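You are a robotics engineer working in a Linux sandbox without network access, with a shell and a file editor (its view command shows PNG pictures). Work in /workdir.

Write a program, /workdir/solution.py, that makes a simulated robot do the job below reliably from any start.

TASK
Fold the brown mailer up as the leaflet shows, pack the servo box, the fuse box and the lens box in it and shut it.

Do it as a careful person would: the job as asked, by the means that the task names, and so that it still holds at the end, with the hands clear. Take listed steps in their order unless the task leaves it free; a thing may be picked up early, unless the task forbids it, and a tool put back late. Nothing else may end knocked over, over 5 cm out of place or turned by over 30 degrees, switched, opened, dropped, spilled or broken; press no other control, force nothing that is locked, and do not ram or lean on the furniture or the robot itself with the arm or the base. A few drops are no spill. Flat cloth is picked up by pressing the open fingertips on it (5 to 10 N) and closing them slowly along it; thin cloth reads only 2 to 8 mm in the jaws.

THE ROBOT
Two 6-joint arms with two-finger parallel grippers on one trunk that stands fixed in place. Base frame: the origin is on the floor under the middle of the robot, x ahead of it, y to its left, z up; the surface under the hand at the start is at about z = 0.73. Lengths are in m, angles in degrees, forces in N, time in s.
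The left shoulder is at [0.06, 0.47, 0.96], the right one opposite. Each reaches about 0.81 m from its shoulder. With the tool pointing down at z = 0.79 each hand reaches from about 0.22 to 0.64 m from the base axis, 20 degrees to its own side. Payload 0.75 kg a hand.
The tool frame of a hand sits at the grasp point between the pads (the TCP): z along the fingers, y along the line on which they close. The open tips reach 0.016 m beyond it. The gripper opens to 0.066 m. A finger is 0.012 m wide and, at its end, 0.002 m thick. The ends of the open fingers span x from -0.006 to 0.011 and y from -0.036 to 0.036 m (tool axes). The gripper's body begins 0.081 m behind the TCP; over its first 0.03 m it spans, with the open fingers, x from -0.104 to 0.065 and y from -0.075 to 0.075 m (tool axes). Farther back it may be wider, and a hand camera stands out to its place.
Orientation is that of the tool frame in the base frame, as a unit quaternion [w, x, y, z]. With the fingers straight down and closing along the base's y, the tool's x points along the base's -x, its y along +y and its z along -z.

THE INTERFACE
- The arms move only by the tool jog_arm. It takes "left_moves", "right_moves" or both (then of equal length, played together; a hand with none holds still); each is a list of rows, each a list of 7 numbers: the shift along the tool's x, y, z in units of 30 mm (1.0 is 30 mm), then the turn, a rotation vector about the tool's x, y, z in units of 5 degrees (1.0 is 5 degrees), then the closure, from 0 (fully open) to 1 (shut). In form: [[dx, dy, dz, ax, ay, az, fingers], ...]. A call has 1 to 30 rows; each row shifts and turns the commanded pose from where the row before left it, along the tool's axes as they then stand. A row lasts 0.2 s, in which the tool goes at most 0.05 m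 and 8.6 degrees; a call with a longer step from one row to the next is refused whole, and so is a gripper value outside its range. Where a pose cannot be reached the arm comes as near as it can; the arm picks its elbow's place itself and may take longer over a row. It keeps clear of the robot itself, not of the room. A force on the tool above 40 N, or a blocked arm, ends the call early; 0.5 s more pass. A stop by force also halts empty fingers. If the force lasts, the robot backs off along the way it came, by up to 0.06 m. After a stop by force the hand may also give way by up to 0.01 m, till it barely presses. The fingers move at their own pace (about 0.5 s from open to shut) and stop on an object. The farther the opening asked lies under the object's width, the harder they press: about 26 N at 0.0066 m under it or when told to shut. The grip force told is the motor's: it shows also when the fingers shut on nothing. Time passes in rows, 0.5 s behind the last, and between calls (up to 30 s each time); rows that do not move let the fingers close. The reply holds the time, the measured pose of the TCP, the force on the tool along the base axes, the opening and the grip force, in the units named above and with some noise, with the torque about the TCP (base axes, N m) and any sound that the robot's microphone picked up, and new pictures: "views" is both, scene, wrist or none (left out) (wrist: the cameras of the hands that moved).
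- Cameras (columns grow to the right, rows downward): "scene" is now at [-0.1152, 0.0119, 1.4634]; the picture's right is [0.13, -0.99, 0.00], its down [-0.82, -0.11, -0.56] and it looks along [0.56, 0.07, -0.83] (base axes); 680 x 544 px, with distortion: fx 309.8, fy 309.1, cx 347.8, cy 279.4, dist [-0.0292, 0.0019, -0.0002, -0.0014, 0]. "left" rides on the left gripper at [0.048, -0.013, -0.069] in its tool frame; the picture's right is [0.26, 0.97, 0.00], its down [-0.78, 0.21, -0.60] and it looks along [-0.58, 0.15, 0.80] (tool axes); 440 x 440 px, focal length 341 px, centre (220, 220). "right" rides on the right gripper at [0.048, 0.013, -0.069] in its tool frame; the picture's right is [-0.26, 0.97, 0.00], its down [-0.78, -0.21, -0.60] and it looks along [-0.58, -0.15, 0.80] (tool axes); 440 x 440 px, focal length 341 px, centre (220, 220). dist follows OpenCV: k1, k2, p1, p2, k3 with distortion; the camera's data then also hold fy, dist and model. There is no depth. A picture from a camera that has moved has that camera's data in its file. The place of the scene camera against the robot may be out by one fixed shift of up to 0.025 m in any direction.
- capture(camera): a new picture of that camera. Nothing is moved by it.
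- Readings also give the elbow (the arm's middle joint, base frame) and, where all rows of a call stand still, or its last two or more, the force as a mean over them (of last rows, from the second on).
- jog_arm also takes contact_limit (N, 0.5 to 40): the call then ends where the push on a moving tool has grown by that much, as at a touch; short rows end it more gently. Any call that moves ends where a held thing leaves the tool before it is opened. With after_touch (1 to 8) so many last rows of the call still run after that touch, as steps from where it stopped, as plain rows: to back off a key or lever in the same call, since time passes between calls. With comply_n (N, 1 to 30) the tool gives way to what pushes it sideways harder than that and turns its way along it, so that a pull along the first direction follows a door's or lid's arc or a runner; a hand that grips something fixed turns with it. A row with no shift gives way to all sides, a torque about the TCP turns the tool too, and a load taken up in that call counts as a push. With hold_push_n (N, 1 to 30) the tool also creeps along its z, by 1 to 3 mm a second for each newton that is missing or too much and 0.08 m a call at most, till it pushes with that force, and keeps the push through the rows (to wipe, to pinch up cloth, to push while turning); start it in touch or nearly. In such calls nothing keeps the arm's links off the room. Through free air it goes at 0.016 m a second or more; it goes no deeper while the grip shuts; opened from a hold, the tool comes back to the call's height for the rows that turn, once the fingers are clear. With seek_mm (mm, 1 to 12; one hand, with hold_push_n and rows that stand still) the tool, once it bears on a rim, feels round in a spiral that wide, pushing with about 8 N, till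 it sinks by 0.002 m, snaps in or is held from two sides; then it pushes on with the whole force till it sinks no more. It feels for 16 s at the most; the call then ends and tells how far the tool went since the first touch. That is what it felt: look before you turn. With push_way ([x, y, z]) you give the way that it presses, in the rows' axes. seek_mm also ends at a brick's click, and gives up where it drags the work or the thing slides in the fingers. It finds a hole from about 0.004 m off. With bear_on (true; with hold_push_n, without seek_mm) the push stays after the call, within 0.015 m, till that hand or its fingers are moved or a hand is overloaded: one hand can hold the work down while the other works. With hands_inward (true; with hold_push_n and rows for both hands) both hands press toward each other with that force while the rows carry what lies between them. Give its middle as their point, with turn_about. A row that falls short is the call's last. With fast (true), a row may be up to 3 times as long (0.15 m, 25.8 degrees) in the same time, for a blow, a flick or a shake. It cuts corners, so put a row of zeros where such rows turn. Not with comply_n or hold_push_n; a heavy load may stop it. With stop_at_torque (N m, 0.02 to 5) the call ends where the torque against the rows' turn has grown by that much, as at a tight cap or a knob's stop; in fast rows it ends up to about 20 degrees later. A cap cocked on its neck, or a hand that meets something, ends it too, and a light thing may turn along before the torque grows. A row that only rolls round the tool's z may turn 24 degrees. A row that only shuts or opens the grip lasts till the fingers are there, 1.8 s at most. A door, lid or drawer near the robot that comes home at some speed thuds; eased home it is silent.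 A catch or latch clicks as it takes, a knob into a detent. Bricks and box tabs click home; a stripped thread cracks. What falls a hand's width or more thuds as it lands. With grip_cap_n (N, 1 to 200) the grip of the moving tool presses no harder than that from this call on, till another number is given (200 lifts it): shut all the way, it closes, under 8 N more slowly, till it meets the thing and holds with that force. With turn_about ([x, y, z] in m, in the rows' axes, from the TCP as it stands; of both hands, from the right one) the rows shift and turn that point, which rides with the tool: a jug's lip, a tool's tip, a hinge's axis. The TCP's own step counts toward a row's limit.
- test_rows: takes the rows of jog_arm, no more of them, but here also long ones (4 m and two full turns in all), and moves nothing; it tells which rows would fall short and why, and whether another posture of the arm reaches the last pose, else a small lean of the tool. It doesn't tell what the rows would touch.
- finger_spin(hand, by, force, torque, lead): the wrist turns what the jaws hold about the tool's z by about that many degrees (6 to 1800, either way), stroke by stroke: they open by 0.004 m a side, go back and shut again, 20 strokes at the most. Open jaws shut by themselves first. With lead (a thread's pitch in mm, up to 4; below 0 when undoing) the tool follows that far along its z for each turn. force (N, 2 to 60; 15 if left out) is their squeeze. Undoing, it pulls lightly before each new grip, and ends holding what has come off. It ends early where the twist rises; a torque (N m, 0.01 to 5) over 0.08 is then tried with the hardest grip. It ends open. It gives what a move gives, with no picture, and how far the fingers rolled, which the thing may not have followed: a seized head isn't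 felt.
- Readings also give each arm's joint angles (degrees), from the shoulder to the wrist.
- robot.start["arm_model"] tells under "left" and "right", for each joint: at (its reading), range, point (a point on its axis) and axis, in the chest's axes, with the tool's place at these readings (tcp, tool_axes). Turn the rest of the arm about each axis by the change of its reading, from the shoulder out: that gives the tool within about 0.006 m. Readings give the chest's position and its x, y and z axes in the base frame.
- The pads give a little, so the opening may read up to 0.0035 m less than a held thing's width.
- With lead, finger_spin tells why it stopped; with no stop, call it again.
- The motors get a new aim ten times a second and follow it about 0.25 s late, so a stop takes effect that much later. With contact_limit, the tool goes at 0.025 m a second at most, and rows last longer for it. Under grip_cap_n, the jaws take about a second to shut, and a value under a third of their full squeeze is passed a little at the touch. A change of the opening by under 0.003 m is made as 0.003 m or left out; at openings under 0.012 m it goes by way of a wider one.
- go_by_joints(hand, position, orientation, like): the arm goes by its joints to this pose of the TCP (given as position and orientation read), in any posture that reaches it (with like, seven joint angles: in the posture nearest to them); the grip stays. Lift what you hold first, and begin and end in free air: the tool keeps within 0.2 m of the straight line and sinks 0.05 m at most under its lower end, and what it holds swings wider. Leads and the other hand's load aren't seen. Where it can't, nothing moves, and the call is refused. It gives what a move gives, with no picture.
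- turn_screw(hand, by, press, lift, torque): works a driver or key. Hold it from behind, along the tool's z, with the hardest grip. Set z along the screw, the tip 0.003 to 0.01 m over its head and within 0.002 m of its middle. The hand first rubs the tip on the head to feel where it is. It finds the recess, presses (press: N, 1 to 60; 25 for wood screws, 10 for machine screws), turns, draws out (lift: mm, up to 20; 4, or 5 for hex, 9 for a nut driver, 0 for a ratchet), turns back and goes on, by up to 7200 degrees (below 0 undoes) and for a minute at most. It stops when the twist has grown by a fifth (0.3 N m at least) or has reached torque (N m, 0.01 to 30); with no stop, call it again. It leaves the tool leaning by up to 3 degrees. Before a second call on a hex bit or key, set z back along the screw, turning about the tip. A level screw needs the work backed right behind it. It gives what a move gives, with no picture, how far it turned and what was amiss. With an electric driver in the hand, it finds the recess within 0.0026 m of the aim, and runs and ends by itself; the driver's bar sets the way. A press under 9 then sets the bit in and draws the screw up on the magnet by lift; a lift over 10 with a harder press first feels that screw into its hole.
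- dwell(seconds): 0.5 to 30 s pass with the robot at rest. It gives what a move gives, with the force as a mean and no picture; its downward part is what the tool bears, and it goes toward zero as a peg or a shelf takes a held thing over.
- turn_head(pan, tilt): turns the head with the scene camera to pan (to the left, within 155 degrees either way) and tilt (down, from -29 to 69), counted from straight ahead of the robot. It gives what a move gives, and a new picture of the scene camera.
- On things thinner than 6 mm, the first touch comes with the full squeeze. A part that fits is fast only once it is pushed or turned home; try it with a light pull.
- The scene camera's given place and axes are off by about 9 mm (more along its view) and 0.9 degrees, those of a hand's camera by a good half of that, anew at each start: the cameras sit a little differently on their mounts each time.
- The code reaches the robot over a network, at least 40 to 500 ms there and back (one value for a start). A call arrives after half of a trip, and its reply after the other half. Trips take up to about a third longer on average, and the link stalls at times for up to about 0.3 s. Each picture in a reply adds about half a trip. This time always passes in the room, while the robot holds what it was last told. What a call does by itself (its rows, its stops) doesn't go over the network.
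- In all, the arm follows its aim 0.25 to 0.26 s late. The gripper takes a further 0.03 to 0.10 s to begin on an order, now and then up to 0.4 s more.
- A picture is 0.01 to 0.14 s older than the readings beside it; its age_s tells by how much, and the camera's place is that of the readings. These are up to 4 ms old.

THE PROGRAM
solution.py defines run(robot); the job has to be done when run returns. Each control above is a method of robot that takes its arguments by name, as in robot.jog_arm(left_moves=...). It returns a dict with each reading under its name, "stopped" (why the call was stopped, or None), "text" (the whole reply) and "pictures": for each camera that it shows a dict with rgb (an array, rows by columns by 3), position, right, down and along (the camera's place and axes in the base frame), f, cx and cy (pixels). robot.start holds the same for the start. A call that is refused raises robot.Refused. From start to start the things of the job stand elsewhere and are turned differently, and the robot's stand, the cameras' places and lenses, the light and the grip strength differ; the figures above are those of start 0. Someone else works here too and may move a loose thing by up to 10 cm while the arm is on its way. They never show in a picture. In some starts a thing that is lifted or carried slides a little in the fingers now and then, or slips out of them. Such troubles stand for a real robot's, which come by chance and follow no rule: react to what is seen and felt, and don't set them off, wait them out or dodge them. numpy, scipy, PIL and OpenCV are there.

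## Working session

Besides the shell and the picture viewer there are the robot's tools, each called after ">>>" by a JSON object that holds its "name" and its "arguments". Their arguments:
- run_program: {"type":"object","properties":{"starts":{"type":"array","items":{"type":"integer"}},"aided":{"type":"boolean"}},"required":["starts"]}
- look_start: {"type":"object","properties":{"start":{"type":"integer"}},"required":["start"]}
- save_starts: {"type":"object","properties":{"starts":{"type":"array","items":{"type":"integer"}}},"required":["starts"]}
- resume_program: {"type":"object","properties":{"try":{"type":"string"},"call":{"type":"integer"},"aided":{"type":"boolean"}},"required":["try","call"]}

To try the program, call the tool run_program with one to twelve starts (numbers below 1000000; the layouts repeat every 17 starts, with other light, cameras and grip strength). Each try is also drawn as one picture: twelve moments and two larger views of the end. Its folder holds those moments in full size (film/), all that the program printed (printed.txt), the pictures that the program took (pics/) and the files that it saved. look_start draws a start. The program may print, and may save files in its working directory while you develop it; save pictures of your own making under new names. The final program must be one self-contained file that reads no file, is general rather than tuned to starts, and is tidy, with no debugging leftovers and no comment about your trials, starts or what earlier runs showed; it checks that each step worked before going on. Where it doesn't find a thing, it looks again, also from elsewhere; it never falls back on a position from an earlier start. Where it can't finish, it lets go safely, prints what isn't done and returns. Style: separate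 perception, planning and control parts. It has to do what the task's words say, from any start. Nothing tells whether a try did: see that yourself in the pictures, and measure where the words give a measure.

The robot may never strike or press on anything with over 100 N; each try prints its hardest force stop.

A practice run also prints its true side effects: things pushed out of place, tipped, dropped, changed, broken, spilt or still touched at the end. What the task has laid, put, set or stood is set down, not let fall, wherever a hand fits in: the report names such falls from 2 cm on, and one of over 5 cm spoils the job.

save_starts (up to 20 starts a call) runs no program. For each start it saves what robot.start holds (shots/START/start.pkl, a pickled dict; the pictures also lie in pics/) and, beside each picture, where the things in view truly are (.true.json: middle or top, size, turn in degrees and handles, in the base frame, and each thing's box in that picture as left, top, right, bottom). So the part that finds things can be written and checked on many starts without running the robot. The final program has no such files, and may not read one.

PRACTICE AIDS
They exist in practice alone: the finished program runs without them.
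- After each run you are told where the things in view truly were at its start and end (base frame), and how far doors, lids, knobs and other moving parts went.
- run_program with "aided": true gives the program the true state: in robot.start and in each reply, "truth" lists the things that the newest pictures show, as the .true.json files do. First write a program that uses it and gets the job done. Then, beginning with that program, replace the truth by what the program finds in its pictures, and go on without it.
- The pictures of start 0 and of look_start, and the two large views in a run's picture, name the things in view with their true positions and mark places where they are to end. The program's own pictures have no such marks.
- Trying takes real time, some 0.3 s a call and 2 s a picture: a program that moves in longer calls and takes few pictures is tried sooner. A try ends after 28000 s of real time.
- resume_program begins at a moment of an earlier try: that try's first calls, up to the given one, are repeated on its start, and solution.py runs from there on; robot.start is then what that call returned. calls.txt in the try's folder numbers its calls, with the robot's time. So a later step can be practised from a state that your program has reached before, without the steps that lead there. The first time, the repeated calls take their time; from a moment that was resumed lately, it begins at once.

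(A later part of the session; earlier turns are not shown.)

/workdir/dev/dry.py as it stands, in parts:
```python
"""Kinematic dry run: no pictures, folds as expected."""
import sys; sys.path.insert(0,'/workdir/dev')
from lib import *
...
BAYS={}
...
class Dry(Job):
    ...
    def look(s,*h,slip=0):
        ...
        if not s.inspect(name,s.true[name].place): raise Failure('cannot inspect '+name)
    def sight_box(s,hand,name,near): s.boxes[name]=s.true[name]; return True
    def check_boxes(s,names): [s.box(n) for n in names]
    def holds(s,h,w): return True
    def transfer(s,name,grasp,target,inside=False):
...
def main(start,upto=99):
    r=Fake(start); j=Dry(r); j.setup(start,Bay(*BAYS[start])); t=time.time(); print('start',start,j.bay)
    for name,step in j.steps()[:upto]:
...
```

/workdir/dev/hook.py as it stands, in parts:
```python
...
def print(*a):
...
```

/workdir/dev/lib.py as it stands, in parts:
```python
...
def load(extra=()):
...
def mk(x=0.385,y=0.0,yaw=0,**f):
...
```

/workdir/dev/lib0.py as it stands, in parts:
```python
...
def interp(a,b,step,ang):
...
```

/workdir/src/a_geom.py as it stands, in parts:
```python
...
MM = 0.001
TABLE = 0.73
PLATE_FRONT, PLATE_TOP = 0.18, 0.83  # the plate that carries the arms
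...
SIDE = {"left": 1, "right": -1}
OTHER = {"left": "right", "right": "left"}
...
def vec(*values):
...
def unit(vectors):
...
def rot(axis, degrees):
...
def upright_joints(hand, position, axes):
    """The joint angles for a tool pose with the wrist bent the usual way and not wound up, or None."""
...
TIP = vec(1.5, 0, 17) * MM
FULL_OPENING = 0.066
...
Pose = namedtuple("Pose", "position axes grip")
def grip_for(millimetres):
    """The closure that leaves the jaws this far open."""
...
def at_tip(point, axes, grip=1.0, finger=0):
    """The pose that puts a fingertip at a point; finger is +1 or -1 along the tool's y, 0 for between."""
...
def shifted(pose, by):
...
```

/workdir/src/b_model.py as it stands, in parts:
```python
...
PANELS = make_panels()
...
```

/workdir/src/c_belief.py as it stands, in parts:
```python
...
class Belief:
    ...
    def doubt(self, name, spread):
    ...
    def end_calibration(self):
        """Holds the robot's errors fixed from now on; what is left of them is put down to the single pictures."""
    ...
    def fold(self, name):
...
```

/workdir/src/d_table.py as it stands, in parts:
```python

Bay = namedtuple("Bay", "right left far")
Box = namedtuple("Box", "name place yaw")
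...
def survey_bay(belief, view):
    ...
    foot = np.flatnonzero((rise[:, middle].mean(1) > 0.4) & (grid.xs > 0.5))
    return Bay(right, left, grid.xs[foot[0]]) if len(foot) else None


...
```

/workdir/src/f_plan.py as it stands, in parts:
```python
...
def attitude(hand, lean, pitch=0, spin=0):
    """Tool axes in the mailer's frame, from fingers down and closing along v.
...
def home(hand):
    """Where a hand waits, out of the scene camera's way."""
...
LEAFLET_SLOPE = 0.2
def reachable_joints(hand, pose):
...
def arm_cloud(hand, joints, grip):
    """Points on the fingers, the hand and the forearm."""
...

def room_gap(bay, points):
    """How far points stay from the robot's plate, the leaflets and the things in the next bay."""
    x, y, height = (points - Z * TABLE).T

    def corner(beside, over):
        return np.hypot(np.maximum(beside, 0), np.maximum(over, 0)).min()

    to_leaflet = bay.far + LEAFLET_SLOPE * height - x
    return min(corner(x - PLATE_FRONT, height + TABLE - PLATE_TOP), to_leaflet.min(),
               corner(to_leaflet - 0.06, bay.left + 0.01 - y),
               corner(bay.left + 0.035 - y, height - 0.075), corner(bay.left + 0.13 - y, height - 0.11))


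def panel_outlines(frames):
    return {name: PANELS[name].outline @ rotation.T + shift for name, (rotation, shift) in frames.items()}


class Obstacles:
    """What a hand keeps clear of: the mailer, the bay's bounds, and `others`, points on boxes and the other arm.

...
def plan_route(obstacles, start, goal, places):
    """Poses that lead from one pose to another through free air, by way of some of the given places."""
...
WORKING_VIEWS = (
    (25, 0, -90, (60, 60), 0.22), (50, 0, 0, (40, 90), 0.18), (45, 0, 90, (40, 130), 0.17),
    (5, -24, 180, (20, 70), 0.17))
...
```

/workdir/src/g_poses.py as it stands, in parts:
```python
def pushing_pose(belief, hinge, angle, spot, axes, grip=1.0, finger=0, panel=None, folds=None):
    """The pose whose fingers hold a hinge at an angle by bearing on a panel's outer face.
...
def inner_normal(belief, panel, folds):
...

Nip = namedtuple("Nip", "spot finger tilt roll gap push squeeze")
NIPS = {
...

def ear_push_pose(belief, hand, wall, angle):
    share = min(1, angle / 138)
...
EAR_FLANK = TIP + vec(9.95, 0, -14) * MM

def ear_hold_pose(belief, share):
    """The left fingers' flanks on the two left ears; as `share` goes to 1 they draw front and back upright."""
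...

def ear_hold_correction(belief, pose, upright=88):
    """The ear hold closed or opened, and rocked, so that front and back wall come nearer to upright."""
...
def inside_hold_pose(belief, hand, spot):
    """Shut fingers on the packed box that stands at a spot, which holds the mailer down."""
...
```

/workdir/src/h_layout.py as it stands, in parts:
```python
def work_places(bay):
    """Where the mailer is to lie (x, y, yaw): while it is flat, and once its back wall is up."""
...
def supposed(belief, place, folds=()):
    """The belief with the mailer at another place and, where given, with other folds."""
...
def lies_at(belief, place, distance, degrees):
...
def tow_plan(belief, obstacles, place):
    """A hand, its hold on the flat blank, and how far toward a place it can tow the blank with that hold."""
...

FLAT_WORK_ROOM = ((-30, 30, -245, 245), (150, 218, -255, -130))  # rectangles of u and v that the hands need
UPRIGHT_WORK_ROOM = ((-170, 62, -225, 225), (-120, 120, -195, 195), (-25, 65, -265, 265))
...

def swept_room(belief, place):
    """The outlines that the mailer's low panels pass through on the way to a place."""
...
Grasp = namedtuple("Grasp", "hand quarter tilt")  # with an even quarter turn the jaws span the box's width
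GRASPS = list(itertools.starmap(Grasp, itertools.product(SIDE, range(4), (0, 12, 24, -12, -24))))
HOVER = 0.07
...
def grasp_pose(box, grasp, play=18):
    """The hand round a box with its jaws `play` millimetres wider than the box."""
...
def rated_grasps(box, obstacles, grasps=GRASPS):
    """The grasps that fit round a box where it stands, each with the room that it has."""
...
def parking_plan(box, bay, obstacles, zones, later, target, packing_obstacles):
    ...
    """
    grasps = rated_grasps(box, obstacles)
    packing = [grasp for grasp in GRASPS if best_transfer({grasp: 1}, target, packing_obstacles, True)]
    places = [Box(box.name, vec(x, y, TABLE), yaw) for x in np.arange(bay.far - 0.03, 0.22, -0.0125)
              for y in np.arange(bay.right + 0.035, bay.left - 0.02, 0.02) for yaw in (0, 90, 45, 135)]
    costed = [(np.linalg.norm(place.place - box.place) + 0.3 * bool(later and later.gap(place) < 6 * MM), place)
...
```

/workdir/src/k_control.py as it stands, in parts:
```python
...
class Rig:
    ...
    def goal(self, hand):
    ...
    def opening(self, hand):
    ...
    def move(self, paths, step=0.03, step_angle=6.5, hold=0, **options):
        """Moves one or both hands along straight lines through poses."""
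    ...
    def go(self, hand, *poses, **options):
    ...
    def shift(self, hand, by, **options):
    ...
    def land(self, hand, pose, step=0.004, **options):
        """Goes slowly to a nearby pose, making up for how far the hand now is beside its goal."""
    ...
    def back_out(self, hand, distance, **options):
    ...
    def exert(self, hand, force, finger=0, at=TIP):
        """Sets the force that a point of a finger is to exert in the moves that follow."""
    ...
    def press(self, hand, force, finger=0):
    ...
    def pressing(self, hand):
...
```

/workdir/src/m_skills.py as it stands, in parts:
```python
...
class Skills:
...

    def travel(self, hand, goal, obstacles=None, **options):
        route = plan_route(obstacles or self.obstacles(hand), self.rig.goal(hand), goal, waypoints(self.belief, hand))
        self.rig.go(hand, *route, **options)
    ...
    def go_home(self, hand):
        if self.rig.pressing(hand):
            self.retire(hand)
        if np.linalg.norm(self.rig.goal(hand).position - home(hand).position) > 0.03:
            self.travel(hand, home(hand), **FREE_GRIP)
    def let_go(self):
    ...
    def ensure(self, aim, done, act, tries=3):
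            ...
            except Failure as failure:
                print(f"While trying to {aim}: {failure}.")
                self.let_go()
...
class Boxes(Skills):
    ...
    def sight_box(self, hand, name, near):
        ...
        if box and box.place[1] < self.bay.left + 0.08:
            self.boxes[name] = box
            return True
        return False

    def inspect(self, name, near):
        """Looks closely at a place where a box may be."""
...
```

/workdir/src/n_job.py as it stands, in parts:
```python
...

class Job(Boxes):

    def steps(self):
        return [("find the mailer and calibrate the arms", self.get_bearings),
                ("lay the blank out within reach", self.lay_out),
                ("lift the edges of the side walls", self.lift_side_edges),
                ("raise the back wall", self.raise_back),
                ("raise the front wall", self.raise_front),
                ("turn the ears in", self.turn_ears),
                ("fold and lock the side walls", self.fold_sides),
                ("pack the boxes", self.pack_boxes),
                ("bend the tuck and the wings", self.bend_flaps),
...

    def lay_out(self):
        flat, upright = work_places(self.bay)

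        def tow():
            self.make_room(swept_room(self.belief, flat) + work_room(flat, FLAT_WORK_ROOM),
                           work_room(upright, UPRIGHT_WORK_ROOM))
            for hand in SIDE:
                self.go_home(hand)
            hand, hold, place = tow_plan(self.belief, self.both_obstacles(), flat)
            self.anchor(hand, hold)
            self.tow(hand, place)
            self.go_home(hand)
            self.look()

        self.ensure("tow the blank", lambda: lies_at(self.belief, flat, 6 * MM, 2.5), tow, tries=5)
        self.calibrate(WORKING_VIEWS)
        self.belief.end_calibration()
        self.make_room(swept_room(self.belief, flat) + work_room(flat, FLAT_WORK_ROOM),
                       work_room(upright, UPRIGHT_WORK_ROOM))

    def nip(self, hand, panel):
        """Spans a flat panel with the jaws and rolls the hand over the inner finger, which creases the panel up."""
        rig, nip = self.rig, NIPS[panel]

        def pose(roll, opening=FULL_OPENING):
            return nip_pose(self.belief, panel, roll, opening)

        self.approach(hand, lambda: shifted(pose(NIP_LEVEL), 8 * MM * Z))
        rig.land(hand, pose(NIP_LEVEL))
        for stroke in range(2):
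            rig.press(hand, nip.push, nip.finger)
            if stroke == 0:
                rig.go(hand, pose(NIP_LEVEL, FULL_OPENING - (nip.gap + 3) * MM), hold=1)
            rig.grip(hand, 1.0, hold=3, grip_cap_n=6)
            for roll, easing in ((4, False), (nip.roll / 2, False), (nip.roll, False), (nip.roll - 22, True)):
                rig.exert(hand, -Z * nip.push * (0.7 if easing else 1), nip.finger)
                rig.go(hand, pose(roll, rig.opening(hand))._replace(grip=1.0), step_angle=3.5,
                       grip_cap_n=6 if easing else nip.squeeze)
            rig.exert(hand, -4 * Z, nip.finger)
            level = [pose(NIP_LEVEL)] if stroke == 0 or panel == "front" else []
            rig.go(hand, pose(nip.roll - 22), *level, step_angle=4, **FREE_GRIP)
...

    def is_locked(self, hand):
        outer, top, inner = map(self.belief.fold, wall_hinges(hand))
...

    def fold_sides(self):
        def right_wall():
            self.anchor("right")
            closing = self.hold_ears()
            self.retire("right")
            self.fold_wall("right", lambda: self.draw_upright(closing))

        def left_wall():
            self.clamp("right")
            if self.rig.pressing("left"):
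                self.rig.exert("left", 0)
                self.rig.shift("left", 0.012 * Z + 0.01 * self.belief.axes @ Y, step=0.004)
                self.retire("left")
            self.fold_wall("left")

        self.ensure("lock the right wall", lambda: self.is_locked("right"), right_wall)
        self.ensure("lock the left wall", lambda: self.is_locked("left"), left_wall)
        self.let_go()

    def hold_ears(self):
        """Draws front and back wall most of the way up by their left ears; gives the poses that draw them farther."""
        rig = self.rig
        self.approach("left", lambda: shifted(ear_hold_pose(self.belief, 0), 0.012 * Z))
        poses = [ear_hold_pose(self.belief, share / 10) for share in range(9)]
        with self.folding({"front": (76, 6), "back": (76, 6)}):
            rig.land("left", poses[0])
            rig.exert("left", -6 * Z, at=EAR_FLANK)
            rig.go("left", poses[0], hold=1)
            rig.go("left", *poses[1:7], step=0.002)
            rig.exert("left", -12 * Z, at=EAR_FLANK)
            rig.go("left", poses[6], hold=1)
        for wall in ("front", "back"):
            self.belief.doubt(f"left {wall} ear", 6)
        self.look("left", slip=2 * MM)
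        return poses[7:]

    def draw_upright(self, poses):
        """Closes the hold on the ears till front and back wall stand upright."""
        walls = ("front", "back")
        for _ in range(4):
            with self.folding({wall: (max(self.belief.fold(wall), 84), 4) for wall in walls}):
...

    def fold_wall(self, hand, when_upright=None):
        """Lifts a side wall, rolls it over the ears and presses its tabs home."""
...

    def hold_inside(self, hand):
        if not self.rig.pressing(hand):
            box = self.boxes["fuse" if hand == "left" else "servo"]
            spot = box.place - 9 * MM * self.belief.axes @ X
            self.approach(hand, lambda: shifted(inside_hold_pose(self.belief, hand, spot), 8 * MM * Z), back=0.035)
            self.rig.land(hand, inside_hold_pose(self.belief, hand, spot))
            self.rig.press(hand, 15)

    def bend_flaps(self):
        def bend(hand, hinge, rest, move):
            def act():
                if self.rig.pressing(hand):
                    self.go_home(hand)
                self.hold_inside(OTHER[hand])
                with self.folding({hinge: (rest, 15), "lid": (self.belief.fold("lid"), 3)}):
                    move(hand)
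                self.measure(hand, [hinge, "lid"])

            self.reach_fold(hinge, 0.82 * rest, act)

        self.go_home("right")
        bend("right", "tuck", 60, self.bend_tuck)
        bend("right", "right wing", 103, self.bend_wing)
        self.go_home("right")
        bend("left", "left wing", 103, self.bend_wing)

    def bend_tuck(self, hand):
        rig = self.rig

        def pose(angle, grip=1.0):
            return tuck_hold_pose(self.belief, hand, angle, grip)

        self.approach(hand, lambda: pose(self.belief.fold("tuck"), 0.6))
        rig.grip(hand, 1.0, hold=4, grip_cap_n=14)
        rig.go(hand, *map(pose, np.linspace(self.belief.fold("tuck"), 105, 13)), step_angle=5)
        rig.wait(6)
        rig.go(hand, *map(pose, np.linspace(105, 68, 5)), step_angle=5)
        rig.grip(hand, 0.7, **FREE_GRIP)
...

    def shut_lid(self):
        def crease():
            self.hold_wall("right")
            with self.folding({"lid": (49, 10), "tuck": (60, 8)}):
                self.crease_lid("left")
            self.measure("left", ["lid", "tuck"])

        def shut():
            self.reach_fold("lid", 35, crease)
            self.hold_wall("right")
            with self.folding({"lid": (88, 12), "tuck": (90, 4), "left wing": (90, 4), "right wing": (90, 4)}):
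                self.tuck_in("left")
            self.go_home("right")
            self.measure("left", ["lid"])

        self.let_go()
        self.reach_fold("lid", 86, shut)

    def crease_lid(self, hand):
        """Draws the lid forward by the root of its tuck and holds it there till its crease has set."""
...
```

```bash
cat /tmp/d1.txt /tmp/d2.txt | uniq | cut -c1-130 | grep -v "^   pack" | sed 's/While trying to //'
```

```text
start 4 Bay(right=-0.278, left=0.352, far=0.655)
   PARK servo ('right', 0, 0) [ 0.438 -0.231] -> [ 0.525 -0.223] 90
   PARK fuse ('left', 1, -12) [0.296 0.344] -> [0.288 0.157] 0
fold the left wing part: no free way for the right hand.
  FAILED bend the tuck and the wings could not fold the left wing part
  calls 441 sim 1041s cpu 44s
start 0 Bay(right=-0.22800000000000004, left=0.40199999999999997, far=0.655)
   PARK servo ('right', 0, -12) [ 0.516 -0.097] -> [ 0.538 -0.113] 90
   PARK fuse ('left', 0, 24) [0.496 0.279] -> [0.238 0.127] 45
fold the left wing part: no free way for the right hand.
  FAILED bend the tuck and the wings could not fold the left wing part
  calls 448 sim 1105s cpu 49s
start 1 Bay(right=-0.328, left=0.302, far=0.605)
   PARK servo ('right', 0, 0) [ 0.427 -0.268] -> [ 0.525 -0.273] 90
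   PARK fuse ('left', 0, 0) [0.395 0.26 ] -> [0.338 0.267] 45
   PARK fuse ('left', 0, -12) [0.338 0.267] -> [0.275 0.167] 0
   PARK lens ('left', 2, 24) [0.242 0.288] -> [0.263 0.267] 0
fold the left wing part: no free way for the right hand.
  FAILED bend the tuck and the wings could not fold the left wing part
  calls 467 sim 1127s cpu 51s
start 2 Bay(right=-0.328, left=0.302, far=0.605)
   PARK lens ('left', 1, -12) [0.269 0.169] -> [0.275 0.267] 0
   PARK servo ('right', 0, 24) [ 0.349 -0.276] -> [ 0.313 -0.273] 0
   PARK fuse ('left', 0, -12) [0.408 0.239] -> [0.463 0.267] 135
   PARK fuse ('left', 0, -12) [0.463 0.267] -> [0.288 0.147] 0
fold the left wing part: no free way for the right hand.
  FAILED bend the tuck and the wings could not fold the left wing part
  calls 475 sim 1150s cpu 48s
start 3 Bay(right=-0.278, left=0.352, far=0.605)
   PARK servo ('right', 0, 12) [ 0.373 -0.202] -> [ 0.488 -0.223] 0
   PARK fuse ('left', 1, 0) [0.292 0.298] -> [0.288 0.157] 0
fold the left wing part: no free way for the right hand.
  FAILED bend the tuck and the wings could not fold the left wing part
  calls 452 sim 1093s cpu 49s
start 5 Bay(right=-0.278, left=0.352, far=0.655)
   PARK servo ('right', 2, 24) [ 0.375 -0.202] -> [ 0.488 -0.223] 0
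   PARK fuse ('left', 1, -24) [0.525 0.35 ] -> [0.288 0.157] 0
   PARK lens ('left', 1, -12) [0.577 0.161] -> [0.563 0.157] 0
fold the left wing part: no free way for the right hand.
  FAILED bend the tuck and the wings could not fold the left wing part
  calls 465 sim 1123s cpu 55s
start 6 Bay(right=-0.278, left=0.352, far=0.655)
   PARK servo ('right', 0, 0) [ 0.464 -0.163] -> [ 0.525 -0.163] 90
   PARK fuse ('left', 1, 24) [0.3   0.353] -> [0.288 0.157] 0
fold the left wing part: no free way for the right hand.
  FAILED bend the tuck and the wings could not fold the left wing part
  calls 450 sim 1105s cpu 50s
start 7 Bay(right=-0.378, left=0.252, far=0.655)
   PARK servo ('right', 0, 0) [ 0.503 -0.252] -> [ 0.525 -0.243] 90
pack the fuse box: no free place for the fuse box.
  FAILED pack the boxes could not pack the fuse box
  calls 390 sim 889s cpu 202s
start 8 Bay(right=-0.22800000000000004, left=0.40199999999999997, far=0.5549999999999999)
   PARK servo ('right', 0, 0) [ 0.353 -0.118] -> [ 0.363 -0.153] 0
move the boxes out of the way: no free place for the servo box.
  FAILED raise the front wall could not move the boxes out of the way
  calls 186 sim 409s cpu 111s
start 9 Bay(right=-0.278, left=0.352, far=0.605)
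   PARK servo ('right', 0, 0) [ 0.36  -0.196] -> [ 0.525 -0.203] 90
   PARK fuse ('left', 0, -12) [0.517 0.248] -> [0.288 0.157] 0
fold the left wing part: no free way for the right hand.
  FAILED bend the tuck and the wings could not fold the left wing part
  calls 446 sim 1079s cpu 47s
start 10 Bay(right=-0.328, left=0.302, far=0.605)
   PARK servo ('right', 0, 0) [ 0.341 -0.228] -> [ 0.313 -0.293] 0
   PARK fuse ('left', 0, -12) [0.52  0.158] -> [0.525 0.167] 90
tow the mailer: the left arm cannot reach [0.556 0.162 0.824].
   joints left raise_front/keep_in_place/let_go [ -36.   67.   17.   10.   99. -124.] 26.0
   PARK fuse ('left', 0, 0) [0.525 0.167] -> [0.288 0.147] 0
pack the lens box: no free place for the lens box.
  FAILED pack the boxes could not pack the lens box
  calls 433 sim 980s cpu 207s
start 11 Bay(right=-0.178, left=0.452, far=0.605)
   PARK servo ('right', 0, 0) [ 0.326 -0.127] -> [ 0.525 -0.123] 90
fold the right wing part: the right arm cannot reach [ 0.457 -0.002  0.752].
fold the front part: the right arm cannot reach [0.335 0.096 0.751].
  FAILED raise the front wall could not fold the front part
  calls 232 sim 523s cpu 9s
start 12 Bay(right=-0.328, left=0.302, far=0.605)
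   PARK servo ('right', 0, 0) [ 0.477 -0.236] -> [ 0.525 -0.233] 90
   PARK lens ('left', 3, 24) [0.391 0.171] -> [0.475 0.207] 0
tow the mailer: the left arm cannot reach [0.551 0.194 0.822].
   joints left raise_front/keep_in_place/let_go [-37.  68.  19.  20. 104.  56.] 29.0
   PARK fuse ('left', 3, 24) [0.238 0.276] -> [0.263 0.167] 0
fold the left wing part: no free way for the right hand.
  FAILED bend the tuck and the wings could not fold the left wing part
  calls 468 sim 1116s cpu 52s
start 13 Bay(right=-0.328, left=0.302, far=0.605)
   PARK servo ('right', 0, 0) [ 0.302 -0.264] -> [ 0.3   -0.293] 0
pack the fuse box: no free place for the fuse box.
  FAILED pack the boxes could not pack the fuse box
  calls 388 sim 878s cpu 192s
start 14 Bay(right=-0.22800000000000004, left=0.40199999999999997, far=0.655)
   PARK servo ('right', 0, 0) [ 0.301 -0.168] -> [ 0.525 -0.173] 90
   PARK fuse ('left', 2, 24) [0.288 0.327] -> [0.238 0.127] 45
   PARK lens ('left', 0, 0) [0.375 0.372] -> [0.375 0.367] 0
fold the left wing part: no free way for the right hand.
  FAILED bend the tuck and the wings could not fold the left wing part
  calls 451 sim 1089s cpu 47s
start 15 Bay(right=-0.22800000000000004, left=0.40199999999999997, far=0.5549999999999999)
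   PARK servo ('right', 0, 0) [ 0.45  -0.067] -> [ 0.375 -0.153] 0
move the boxes out of the way: no free place for the servo box.
  FAILED raise the front wall could not move the boxes out of the way
  calls 187 sim 422s cpu 120s
start 16 Bay(right=-0.328, left=0.302, far=0.605)
   PARK servo ('right', 0, 0) [ 0.429 -0.212] -> [ 0.525 -0.213] 90
   PARK lens ('left', 0, 0) [0.426 0.232] -> [0.475 0.227] 0
   PARK fuse ('left', 0, 24) [0.345 0.297] -> [0.275 0.167] 0
fold the left wing part: no free way for the right hand.
  FAILED bend the tuck and the wings could not fold the left wing part
  calls 458 sim 1109s cpu 57s
```

```bash
cd /workdir && cat > dev/ed.py <<'E'
def sub(path,*pairs):
    path='/workdir/src/'+path if '/' not in path else path
    s=open(path).read()
    for a,b in zip(pairs[::2],pairs[1::2]):
        assert s.count(a)==1,(path,s.count(a),a[:80])
        s=s.replace(a,b)
    open(path,'w').write(s)
def between(path,start,end,text):
    path='/workdir/src/'+path if '/' not in path else path
    s=open(path).read(); assert s.count(start)==1,(path,s.count(start),start); a=s.index(start); b=s.index(end,a+1) if end else len(s)
    open(path,'w').write(s[:a]+text+s[b:])
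E
python3 - <<'E'
import sys; sys.path.insert(0,'/workdir/dev')
from ed import *
between('g_poses.py','Nip = namedtuple','def ear_push_pose','''Nip = namedtuple("Nip", "panel spot finger tilt roll gap push squeeze")
NIP_LEVEL = -2.7  # the roll at which one finger stands on the card and the other on the table


def nip_for(hand, part):
    """How a hand creases up a flat panel; `finger` is the one that stands on the card."""
    s = SIDE[hand]
    return {"inner": Nip(hand + " inner", (0, 216 * s), -s, 0, 42, 5, 15, 6),
            "wing": Nip(hand + " wing", (184, 132.4 * s), -s, -28, 33, 8, 15, 6),
            "front": Nip("front", (-115.7, -35 * s), s, -25, 40, 3.5, 19, 11)}[part]


def nip_axes(outward, nip, roll):
    closing = -nip.finger * outward
    upright = np.array([np.cross(closing, -Z), closing, -Z]).T
    return rot(np.cross(outward, Z), roll) @ rot(closing, nip.tilt) @ upright


def tilt_rise(nip):
    """How much higher the middle of a tilted fingertip is than its lower corner."""
    return 5.75 * MM * abs(np.sin(np.radians(nip.tilt)))


def nip_pose(belief, nip, roll, opening=FULL_OPENING):
    """One finger stands on the card behind a hinge, the other at the panel's edge; a roll lifts that edge."""
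    outward = belief.axes @ PANELS[nip.panel].outward
    foot = belief.point(*nip.spot, 3.3) - (FULL_OPENING - nip.gap * MM) * outward
    rise = tilt_rise(nip) + 2.5 * MM * np.sin(np.radians(roll))
    return at_tip(foot + Z * rise, nip_axes(outward, nip, roll), grip_for(opening / MM), nip.finger)


def curl_pose(belief, nip, start, angle):
    """The outer finger of the nip, turning the front wall over from the angle `start`."""
    inward, under = belief.axes @ X, np.interp(angle, (55, 90), (59 * np.sin(np.radians(start)) - 4, 21))
    if angle < 84:
        point = belief.point(*nip.spot, 0, "front", {"front": angle}) + (0.1 * inward - Z) * under * MM
    else:
        point = belief.point(nip.spot[0] + under, nip.spot[1], 0, "front", {"front": angle})
    grip = np.interp(angle, (min(start, 70), 80), (0, 0.67))
    return at_tip(point + Z * tilt_rise(nip), nip_axes(-inward, nip, 0), grip, -nip.finger)


def scoop_pose(belief, hand, v):
    """The hand leaning over, its lower finger on the table, to slide under a wing."""
    s = SIDE[hand]
    return at_tip(belief.point(184, s * v, 4.5), belief.axes @ attitude(hand, 52), 0.0, s)


def wing_hold_pose(belief, hand, back, grip=1.0):
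    """The hand holding a wing while the back wall, and the lid with it, stand at an angle."""
    s, wing, along = SIDE[hand], hand + " wing", scoop_pose(belief, hand, 0).axes[:, 2]
    closing = -unit(np.cross(along, belief.axes @ rot(-Y, back) @ X))
    folds = {"back": back, wing: np.degrees(np.arctan(np.tan(np.radians(36)) * np.cos(np.radians(back))))}
    axes = np.array([np.cross(closing, along), closing, along]).T
    return at_tip(belief.point(184, s * 110, 1.5, wing, folds), axes, grip, s)


def back_push_pose(belief, hand, angle):
    return pushing_pose(belief, "back", angle, (235, SIDE[hand] * 55), belief.axes @ attitude(hand, 45), panel="tuck")


''')
between('g_poses.py','def ear_hold_pose','def ear_hold_correction','''def ear_hold_pose(belief, hand, share):
    """The fingers' flanks on the two ears of a side; as `share` goes to 1 they draw front and back wall upright."""
    s = SIDE[hand]
    axes = belief.axes @ attitude(hand, 52, 0, 90) @ rot(vec(0.956, 0, 0.292), -14 * s)
    folds = {wall: belief.fold(wall) + share * (92 - belief.fold(wall)) for wall in ("front", "back")}
    front, back = (belief.point(u, 133 * s, 1.5, f"{hand} {wall} ear", folds) for u, wall in zip((-103.3, 103.3), folds))
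    return Pose((front + back) / 2 - axes @ EAR_FLANK, axes, grip_for(abs((back - front) @ axes[:, 1]) / MM - 14))


''')
between('h_layout.py','FLAT_WORK_ROOM =','def swept_room','''FLAT_WORK_ROOM = ((-30, 30, -245, 245), (150, 218, 130, 245))  # rectangles of u and v; v counts toward the lead hand
UPRIGHT_WORK_ROOM = ((-170, 62, -225, 225), (-120, 120, -190, 190), (-25, 65, -260, 260))


def lead_hand(bay):
    """The hand that reaches best over the middle of the work."""
    return "left" if work_places(bay)[0][1] > -0.03 else "right"


def work_room(bay, place, rectangles):
    """The outlines of the room that the hands need on the table round the mailer."""
    scale = vec(1, SIDE[lead_hand(bay)]) * MM
    return [place[:2] + np.array([(u0, v0), (u1, v0), (u1, v1), (u0, v1)]) * scale for u0, u1, v0, v1 in rectangles]


''')
sub('h_layout.py','(0, 12, 24, -12, -24)','(0, 10, 18, 26, -12, -24)','''    grasps = rated_grasps(box, obstacles)
''','''    grasps = rated_grasps(box, obstacles)
    if not grasps:
        return None
''')
sub('d_table.py','Bay = namedtuple("Bay", "right left far")','Bay = namedtuple("Bay", "right left far clearings")','Bay(right, left, grid.xs[foot[0]])','Bay(right, left, grid.xs[foot[0]], [])')
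between('f_plan.py','def room_gap','def panel_outlines','''def room_gap(bay, points):
    """How far points stay from the robot's plate, the leaflets and the things in the next bay.

    The bay's clearings are places where a box was seen, so that nothing else stands there.
    """
    x, y, height = (points - Z * TABLE).T

    def corner(beside, over):
        return np.hypot(np.maximum(beside, 0), np.maximum(over, 0)).min()

    to_leaflet, to_line = bay.far + LEAFLET_SLOPE * height - x, bay.left - y
    for place in bay.clearings:
        to_line[np.hypot(x - place[0], y - place[1]) < 0.065] = 0.1
    return min(corner(x - PLATE_FRONT, height + TABLE - PLATE_TOP), to_leaflet.min(),
               corner(to_leaflet - 0.06, to_line + 0.01),
               corner(to_line + 0.035, height - 0.075), corner(to_line + 0.13, height - 0.11))


''')
sub('m_skills.py','''    def travel(self, hand, goal, obstacles=None, **options):
        route = plan_route(obstacles or self.obstacles(hand), self''','''    def travel(self, hand, goal, **options):
        if self.rig.pressing(hand):
            self.retire(hand)
        route = plan_route(self.obstacles(hand), self''',
'''        if self.rig.pressing(hand):
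            self.retire(hand)
        if np.linalg.norm(self.rig.goal(hand).position - home(hand).position) > 0.03:''','''        if np.linalg.norm(self.rig.goal(hand).position - home(hand).position) > 0.03:''',
'''            self.boxes[name] = box
            return True
''','''            self.boxes[name] = box
            if box.place[1] > self.bay.left - 0.03:
                self.bay.clearings.append(box.place)
            return True
''')
s=open('/workdir/src/n_job.py').read()
a=s.index('    def lay_out(self):'); b=s.index('    def is_locked(')
s=s[:a]+'''    def lay_out(self):
        flat, upright = work_places(self.bay)

        def make_room():
            self.make_room(swept_room(self.belief, flat) + work_room(self.bay, flat, FLAT_WORK_ROOM),
                           work_room(self.bay, upright, UPRIGHT_WORK_ROOM))

        def tow():
            make_room()
            for hand in SIDE:
                self.go_home(hand)
            hand, hold, place = tow_plan(self.belief, self.both_obstacles(), flat)
            self.anchor(hand, hold)
            self.tow(hand, place)
            self.go_home(hand)
            self.look()

        self.ensure("tow the blank", lambda: lies_at(self.belief, flat, 6 * MM, 2.5), tow, tries=5)
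        self.calibrate(WORKING_VIEWS)
        self.belief.end_calibration()
        make_room()

    def nip(self, hand, nip):
        """Spans a flat panel with the jaws and rolls the hand over the inner finger, which creases the panel up."""
        rig = self.rig

        def pose(roll, opening=FULL_OPENING):
            return nip_pose(self.belief, nip, roll, opening)

        self.approach(hand, lambda: shifted(pose(NIP_LEVEL), 8 * MM * Z))
        rig.land(hand, pose(NIP_LEVEL))
        for stroke in range(2):
            rig.press(hand, nip.push, nip.finger)
            if stroke == 0:
                rig.go(hand, pose(NIP_LEVEL, FULL_OPENING - (nip.gap + 3) * MM), hold=1)
            rig.grip(hand, 1.0, hold=3, grip_cap_n=6)
            for roll, easing in ((4, False), (nip.roll / 2, False), (nip.roll, False), (nip.roll - 22, True)):
                rig.exert(hand, -Z * nip.push * (0.7 if easing else 1), nip.finger)
                rig.go(hand, pose(roll, rig.opening(hand))._replace(grip=1.0), step_angle=3.5,
                       grip_cap_n=6 if easing else nip.squeeze)
            rig.exert(hand, -4 * Z, nip.finger)
            level = [pose(NIP_LEVEL)] if stroke == 0 or nip.panel == "front" else []
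            rig.go(hand, pose(nip.roll - 22), *level, step_angle=4, **FREE_GRIP)

    def lift_edge(self, hand, part, rest):
        nip = nip_for(hand, part)

        def act():
            self.go_home(OTHER[hand])
            with self.folding({nip.panel: (rest, 8)}):
                self.nip(hand, nip)
            self.retire(hand)
            self.measure(hand, [nip.panel])

        self.reach_fold(nip.panel, 0.6 * rest, act)

    def lift_side_edges(self):
        for hand in (self.helper, self.lead):
            self.lift_edge(hand, "inner", 20)

    def raise_back(self):
        hand, wing = self.lead, self.lead + " wing"

        def by_the_wing():
            self.lift_edge(hand, "wing", 5)
            self.anchor(self.helper)
            with self.folding({"back": (48, 15), "lid": (1, 3), "tuck": (0, 2), wing: (15, 8)}):
                self.swing_back_up(hand)
            self.measure(hand, ["back", "lid", wing])

        def by_the_tuck():
            self.anchor(self.helper)
            with self.folding({"back": (61, 8), "lid": (1, 3), "tuck": (0, 3)}):
                self.bend(hand, "back", 136, lambda angle: back_push_pose(self.belief, hand, angle), "tuck", 0.1785, 0.22)
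            self.measure(hand, ["back", "lid", "tuck"])

        self.reach_fold("back", 30, by_the_wing)
        self.reach_fold("back", 56, by_the_tuck)

    def swing_back_up(self, hand):
        """Slides a finger under a wing, grips it, and swings the lid and the back wall up by it."""
        rig = self.rig

        def hold(back, grip=1.0):
            return wing_hold_pose(self.belief, hand, back, grip)

        self.approach(hand, lambda: scoop_pose(self.belief, hand, 145))
        rig.go(hand, scoop_pose(self.belief, hand, 112), hold(0, 0.0), step=0.006)
        rig.go(hand, *(hold(0, grip) for grip in np.linspace(0.1, 0.9, 9)))
        rig.go(hand, hold(0), hold=3, grip_cap_n=14)
        for angles in (np.linspace(8, 102, 12), np.linspace(92, 60, 4)):
            rig.go(hand, *map(hold, angles), step=0.012)
        rig.grip(hand, 0.6, **FREE_GRIP)
        rig.back_out(hand, 0.05)

    def keep_in_place(self, hand):
        """Anchors the mailer with a hand at the place where its walls are folded."""
        place = work_places(self.bay)[1]

        def tow():
            self.anchor(hand)
            self.tow(hand, place)

        self.ensure("tow the mailer", lambda: lies_at(self.belief, place, 8 * MM, 3), tow)
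        self.anchor(hand)

    def raise_front(self):
        hand, nip = self.lead, nip_for(self.lead, "front")

        def act():
            self.keep_in_place(self.helper)
            with self.folding({"front": (22, 8)}):
                self.nip(hand, nip)
            self.look(hand)
            if self.belief.fold("front") > 10:
                with self.folding({"front": (60, 15)}):
                    self.curl_front(hand, nip)
            self.retire(hand)
            self.measure(hand, ["front"])

        room = work_room(self.bay, work_places(self.bay)[1], UPRIGHT_WORK_ROOM)
        self.go_home(hand)
        self.make_room(room, room)
        self.reach_fold("front", 52, act)

    def curl_front(self, hand, nip):
        """Turns the nipped front wall right over with the outer finger, so that it stays well up."""
        rig, start, inward = self.rig, self.belief.fold("front"), self.belief.axes @ X
        finger = TIP - 0.02 * nip.finger * Y

        def pose(angle):
            return curl_pose(self.belief, nip, start, angle)

        rig.exert(hand, 0)
        rig.go(hand, shifted(pose(start), -4 * MM * inward))
        rig.exert(hand, 3 * inward, at=finger)
        rig.go(hand, pose(start), hold=1)
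        for part in (np.linspace(start, 43, 4)[1:], (50, 57, 64), (72, 80, 90), (97, 104, 111), (118, 125, 132, 139)):
            force = 4 * inward if part[-1] <= 90 else 5 * inner_normal(self.belief, "front", {"front": part[-1]})
            rig.exert(hand, force, at=finger)
            rig.go(hand, *map(pose, part), step=0.005)
        rig.wait(10)
        rig.exert(hand, 0)
        rig.go(hand, *map(pose, (125, 110, 95, 80)), shifted(pose(80), -0.01 * inward), step=0.008)

    def turn_ear(self, hand, wall):
        ear = f"{hand} {wall} ear"

        def act():
            if not self.rig.pressing(OTHER[hand]):
                self.go_home(hand)
                self.keep_in_place(OTHER[hand])
            with self.folding({ear: (90, 15), wall: (self.belief.fold(wall), 4)}):
                self.bend(hand, ear, 150, lambda angle: ear_push_pose(self.belief, hand, wall, angle), ear, 0.0353, 0.07)
            self.measure(hand, [ear, wall])

        self.reach_fold(ear, 80, act)

    def turn_ears(self):
        for hand, wall in itertools.product((self.lead, self.helper), ("back", "front")):
            self.turn_ear(hand, wall)

'''+s[b:]
a=s.index('    def fold_sides(self):'); b=s.index('    def fold_wall(')
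s=s[:a]+'''    def fold_sides(self):
        def first_wall():
            self.anchor(self.lead)
            closing = self.hold_ears(self.helper)
            self.fold_wall(self.lead, lambda: self.draw_upright(self.helper, closing))

        def second_wall():
            self.clamp(self.lead)
            if self.rig.pressing(self.helper):
                self.rig.exert(self.helper, 0)
                self.rig.shift(self.helper, self.belief.axes @ vec(0, 0.01 * SIDE[self.helper], 0.012), step=0.004)
                self.retire(self.helper)
            self.fold_wall(self.helper)

        self.ensure(f"lock the {self.lead} wall", lambda: self.is_locked(self.lead), first_wall)
        self.ensure(f"lock the {self.helper} wall", lambda: self.is_locked(self.helper), second_wall)
        self.let_go()

    def hold_ears(self, hand):
        """Draws front and back wall most of the way up by their ears; gives the poses that draw them farther."""
        rig = self.rig
        self.approach(hand, lambda: shifted(ear_hold_pose(self.belief, hand, 0), 0.012 * Z))
        poses = [ear_hold_pose(self.belief, hand, share / 10) for share in range(9)]
        with self.folding({"front": (76, 6), "back": (76, 6)}):
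            rig.land(hand, poses[0])
            rig.exert(hand, -6 * Z, at=EAR_FLANK)
            rig.go(hand, poses[0], hold=1)
            rig.go(hand, *poses[1:7], step=0.002)
            rig.exert(hand, -12 * Z, at=EAR_FLANK)
            rig.go(hand, poses[6], hold=1)
        for wall in ("front", "back"):
            self.belief.doubt(f"{hand} {wall} ear", 6)
        self.look(hand, slip=2 * MM)
        return poses[7:]

    def draw_upright(self, hand, poses):
        """Closes the hold on the ears till front and back wall stand upright."""
        walls = ("front", "back")
        for _ in range(4):
            with self.folding({wall: (max(self.belief.fold(wall), 86), 4) for wall in walls}):
                self.rig.go(hand, *poses, step=0.002, step_angle=2, hold=2)
            self.look(*SIDE, slip=1.5 * MM)
            if all(abs(self.belief.fold(wall) - 88) < 2.2 for wall in walls):
                break
            poses = [ear_hold_correction(self.belief, self.rig.goal(hand))]

'''+s[b:]
s=s.replace('''class Job(Boxes):

''','''class Job(Boxes):

    @property
    def lead(self):
        return lead_hand(self.bay)

    @property
    def helper(self):
        return OTHER[self.lead]

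''')
a=s.index('    def hold_inside(self'); b=s.index('    def bend_tuck(')
s=s[:a]+'''    def hold_inside(self, hand):
        """Holds the mailer down by the packed box on the hand's side."""
        def pose():
            box = self.boxes["fuse" if hand == "left" else "servo"]
            return inside_hold_pose(self.belief, hand, box.place - 9 * MM * self.belief.axes @ X)

        if not self.rig.pressing(hand):
            self.go_home(OTHER[hand])
            self.travel(hand, shifted(pose(), -0.055 * pose().axes[:, 2]))
            self.rig.go(hand, shifted(pose(), 8 * MM * Z))
            self.rig.land(hand, pose())
            self.rig.press(hand, 15)

    def leave_inside(self, hand):
        if self.rig.pressing(hand):
            self.rig.exert(hand, 0)
            self.rig.shift(hand, 5 * MM * Z)
            self.rig.back_out(hand, 0.05)

    def bend_flaps(self):
        def bend(hand, hinge, rest, move):
            def act():
                self.leave_inside(hand)
                self.hold_inside(OTHER[hand])
                with self.folding({hinge: (rest, 15), "lid": (self.belief.fold("lid"), 3)}):
                    move(hand)
                self.measure(hand, [hinge, "lid"])

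            self.reach_fold(hinge, 0.82 * rest, act)

        bend(self.helper, "tuck", 60, self.bend_tuck)
        for hand in (self.helper, self.lead):
            bend(hand, hand + " wing", 103, self.bend_wing)
        self.go_home(self.lead)
        self.leave_inside(self.helper)

'''+s[b:]
a=s.index('    def shut_lid(self'); b=s.index('    def crease_lid(')
s=s[:a]+'''    def shut_lid(self):
        def crease():
            self.hold_wall(self.helper)
            with self.folding({"lid": (49, 10), "tuck": (60, 8)}):
                self.crease_lid(self.lead)
            self.measure(self.lead, ["lid", "tuck"])

        def shut():
            self.reach_fold("lid", 35, crease)
            self.hold_wall(self.helper)
            with self.folding({"lid": (88, 12), "tuck": (90, 4), "left wing": (90, 4), "right wing": (90, 4)}):
                self.tuck_in(self.lead)
            self.go_home(self.helper)
            self.measure(self.lead, ["lid"])

        self.reach_fold("lid", 86, shut)

'''+s[b:]
open('/workdir/src/n_job.py','w').write(s)
sub('/workdir/dev/dry.py',"Bay(*BAYS[start])","Bay(*BAYS[start],[])","s.boxes[name]=s.true[name]; return True","s.boxes[name]=s.true[name]; s.bay.clearings.append(s.true[name].place); return True","print('start',start,j.bay)","print('start',start,np.round(j.bay[:3],3),j.lead)",
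"    def holds(s,h,w)","    def measure(s,hand,hinges,slip=0):\n        if QUICK: s.look()\n        else: super().measure(hand,hinges)\n    def holds(s,h,w)","BAYS={}","BAYS={}; QUICK='-q' in sys.argv; sys.argv=[a for a in sys.argv if a!='-q']")
E
(python3 dev/dry.py 99 4 7 13 8 > /tmp/d1.txt 2>&1 & python3 dev/dry.py 99 10 11 15 2 > /tmp/d2.txt 2>&1; wait); cat /tmp/d1.txt /tmp/d2.txt | uniq | cut -c1-130 | grep -v "^   pack" | sed 's/While trying to //'
```

```text
start 4 [-0.278  0.352  0.655] left
   PARK servo ('right', 0, 0) [ 0.438 -0.231] -> [ 0.488 -0.223] 0
   PARK fuse ('left', 0, 0) [0.296 0.344] -> [0.263 0.177] 0
  calls 497 sim 1218s cpu 41s
start 7 [-0.378  0.252  0.655] right
   PARK servo ('right', 0, 0) [ 0.503 -0.252] -> [ 0.525 -0.243] 90
   PARK fuse ('left', 2, 0) [0.31  0.279] -> [0.263 0.177] 0
fold the lid part: no free way for the left hand.
  calls 500 sim 1246s cpu 43s
start 13 [-0.328  0.302  0.605] left
   PARK servo ('right', 0, 0) [ 0.302 -0.264] -> [ 0.3   -0.293] 0
pack the fuse box: no free place for the fuse box.
  FAILED pack the boxes could not pack the fuse box
  calls 385 sim 881s cpu 26s
start 8 [-0.228  0.402  0.555] left
   PARK servo ('right', 0, 0) [ 0.353 -0.118] -> [ 0.363 -0.153] 0
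move the boxes out of the way: no free place for the servo box.
  FAILED raise the front wall could not move the boxes out of the way
  calls 187 sim 403s cpu 12s
start 10 [-0.328  0.302  0.605] left
   PARK servo ('right', 0, 0) [ 0.341 -0.228] -> [ 0.313 -0.293] 0
   PARK fuse ('left', 0, -12) [0.52  0.158] -> [0.525 0.167] 90
   PARK fuse ('left', 0, 0) [0.525 0.167] -> [0.288 0.167] 0
pack the lens box: no free place for the lens box.
  FAILED pack the boxes could not pack the lens box
  calls 420 sim 972s cpu 32s
start 11 [-0.178  0.452  0.605] left
   PARK servo ('right', 0, 0) [ 0.326 -0.127] -> [ 0.525 -0.123] 90
pack the fuse box: no free place for the fuse box.
fold the left wing part: no free way for the left hand.
  calls 493 sim 1229s cpu 54s
start 15 [-0.228  0.402  0.555] left
   PARK servo ('right', 0, 0) [ 0.45  -0.067] -> [ 0.45  -0.153] 90
move the boxes out of the way: no free place for the servo box.
  FAILED raise the front wall could not move the boxes out of the way
  calls 192 sim 442s cpu 124s
start 2 [-0.328  0.302  0.605] left
   PARK fuse ('left', 0, 0) [0.408 0.239] -> [0.4   0.267] 0
   PARK lens ('left', 1, -12) [0.269 0.169] -> [0.275 0.267] 0
   PARK servo ('right', 0, 26) [ 0.349 -0.276] -> [ 0.313 -0.273] 0
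   PARK fuse ('left', 0, 0) [0.4   0.267] -> [0.288 0.167] 0
  calls 524 sim 1309s cpu 44s
```

```bash
cd /workdir && cat > /tmp/t.py <<'E'
import sys; sys.path.insert(0,'/workdir/dev')
from lib import *
for box,bay in ((Box('fuse',vec(0.25,0.341,TABLE),63),Bay(-0.328,0.302,0.605,[vec(0.25,0.341)])),(Box('lens',vec(0.235,0.292,TABLE),-89),Bay(-0.328,0.302,0.605,[vec(0.235,0.292)]))):
  b=supposed(mk(),vec(0.38,-0.018,0),OPEN_BOX)
  for g in GRASPS:
    if g.hand!='left' or g.tilt not in (0,-12,18): continue
    out=[]
    for lift in (0,0.07):
        p=shifted(grasp_pose(box,g),Z*lift); j=reachable_joints('left',p)
        if j is None: out.append('unreach '+str(np.degrees(upright_joints('left',*p[:2])).round())); continue
        c=arm_cloud('left',j,p.grip); x,y,h=(c-Z*TABLE).T
        out.append(f"room {1000*room_gap(bay,c):.0f} plate {1000*np.hypot(np.maximum(x-0.18,0),np.maximum(h-0.1,0)).min():.0f}")
    print(box.name,g[1:],out)
E
python3 /tmp/t.py; grep -rn "joints allow" runs/07*/log.txt | head -2; python3 -c "
import pickle; s=pickle.load(open('/workdir/shots/13/start.pkl','rb')); print([(j['range']) for j in s['arm_model']['left']['joints']] if 'joints' in s['arm_model']['left'] else s['arm_model']['left'])"
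```

```text
fuse (0, 0) ['room 0 plate 0', 'room 27 plate 27']
fuse (0, 18) ['room 0 plate 7', 'room 33 plate 33']
fuse (0, -12) ['room 0 plate 0', 'room 21 plate 21']
fuse (1, 0) ['unreach [-34.  14. 147.   0.  19. 173.]', 'unreach [-34.  -3. 145.   0.  37. 173.]']
fuse (1, 18) ['unreach [-37.  12. 160. 163.  11.   7.]', 'room 22 plate 22']
fuse (1, -12) ['unreach [-33.  19. 138.  -2.  35. 176.]', 'unreach [-33.   5. 136.  -2.  51. 175.]']
fuse (2, 0) ['room 0 plate 0', 'room 27 plate 27']
fuse (2, 18) ['room 0 plate 0', 'room 19 plate 19']
fuse (2, -12) ['room 0 plate 2', 'room 32 plate 32']
fuse (3, 0) ['room 2 plate 2', 'room 34 plate 34']
fuse (3, 18) ['room 0 plate 29', 'room 44 plate 45']
fuse (3, -12) ['unreach [-36.  12. 155.  59.   2. -68.]', 'room 25 plate 25']
lens (0, 0) ['room 0 plate 0', 'room 14 plate 14']
lens (0, 18) ['room 0 plate 0', 'room 12 plate 12']
lens (0, -12) ['room 0 plate 0', 'room 12 plate 12']
lens (1, 0) ['room 0 plate 0', 'room 38 plate 38']
lens (1, 18) ['room 0 plate 22', 'room 47 plate 48']
lens (1, -12) ['room 0 plate 0', 'room 29 plate 29']
lens (2, 0) ['room 0 plate 0', 'room 14 plate 14']
lens (2, 18) ['room 0 plate 0', 'room 12 plate 12']
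lens (2, -12) ['room 0 plate 0', 'room 13 plate 13']
lens (3, 0) ['room 1 plate 16', 'room 39 plate 39']
lens (3, 18) ['room 0 plate 0', 'room 25 plate 25']
lens (3, -12) ['room 0 plate 29', 'room 46 plate 46']
{'at': [38.96, 2.12, 0.0, 99.1, 0.0, 80.0, 38.9], 'range': [[-175.0, 175.0], [-104.0, 70.0], [0.0, 0.0], [2.0, 178.0], [-175.0, 175.0], [-105.0, 126.0], [-175.0, 175.0]], 'point': [[0.06, 0.47, -0.048], [0.06, 0.47, 0.0], [0.06, 0.47, 0.0], [0.1149, 0.4256, 0.2976], [0.2674, 0.3022, 0.2587], [0.3437, 0.2405, 0.2392], [0.342, 0.2419, 0.1345]], 'axis': [[0.0, 0.0, -1.0], [0.6288, 0.7775, 0.0], [0.0, 0.0, 0.0], [0.6288, 0.7775, 0.0], [-0.7627, 0.6168, 0.1946], [0.6288, 0.7775, 0.0], [0.0165, -0.0134, 0.9998]], 'slides': [False, False, False, False, False, False, False], 'tcp': [0.3405, 0.2432, 0.0395], 'tool_axes': [[-0.9999, 0.0003, 0.0157], [0.0005, 0.9999, 0.0134], [-0.0157, 0.0134, -0.9998]]}
```

```bash
cd /workdir && python3 - <<'E'
import cv2,numpy as np
ims=[cv2.imread(f'/workdir/shots/{s}/pics/000_scene.png')[130:360,0:400] for s in (13,10)]
ims=[cv2.resize(i,None,fx=2,fy=2,interpolation=cv2.INTER_CUBIC) for i in ims]
cv2.imwrite('/tmp/m.png',np.vstack(ims))
E
```

```text
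(no output)
```

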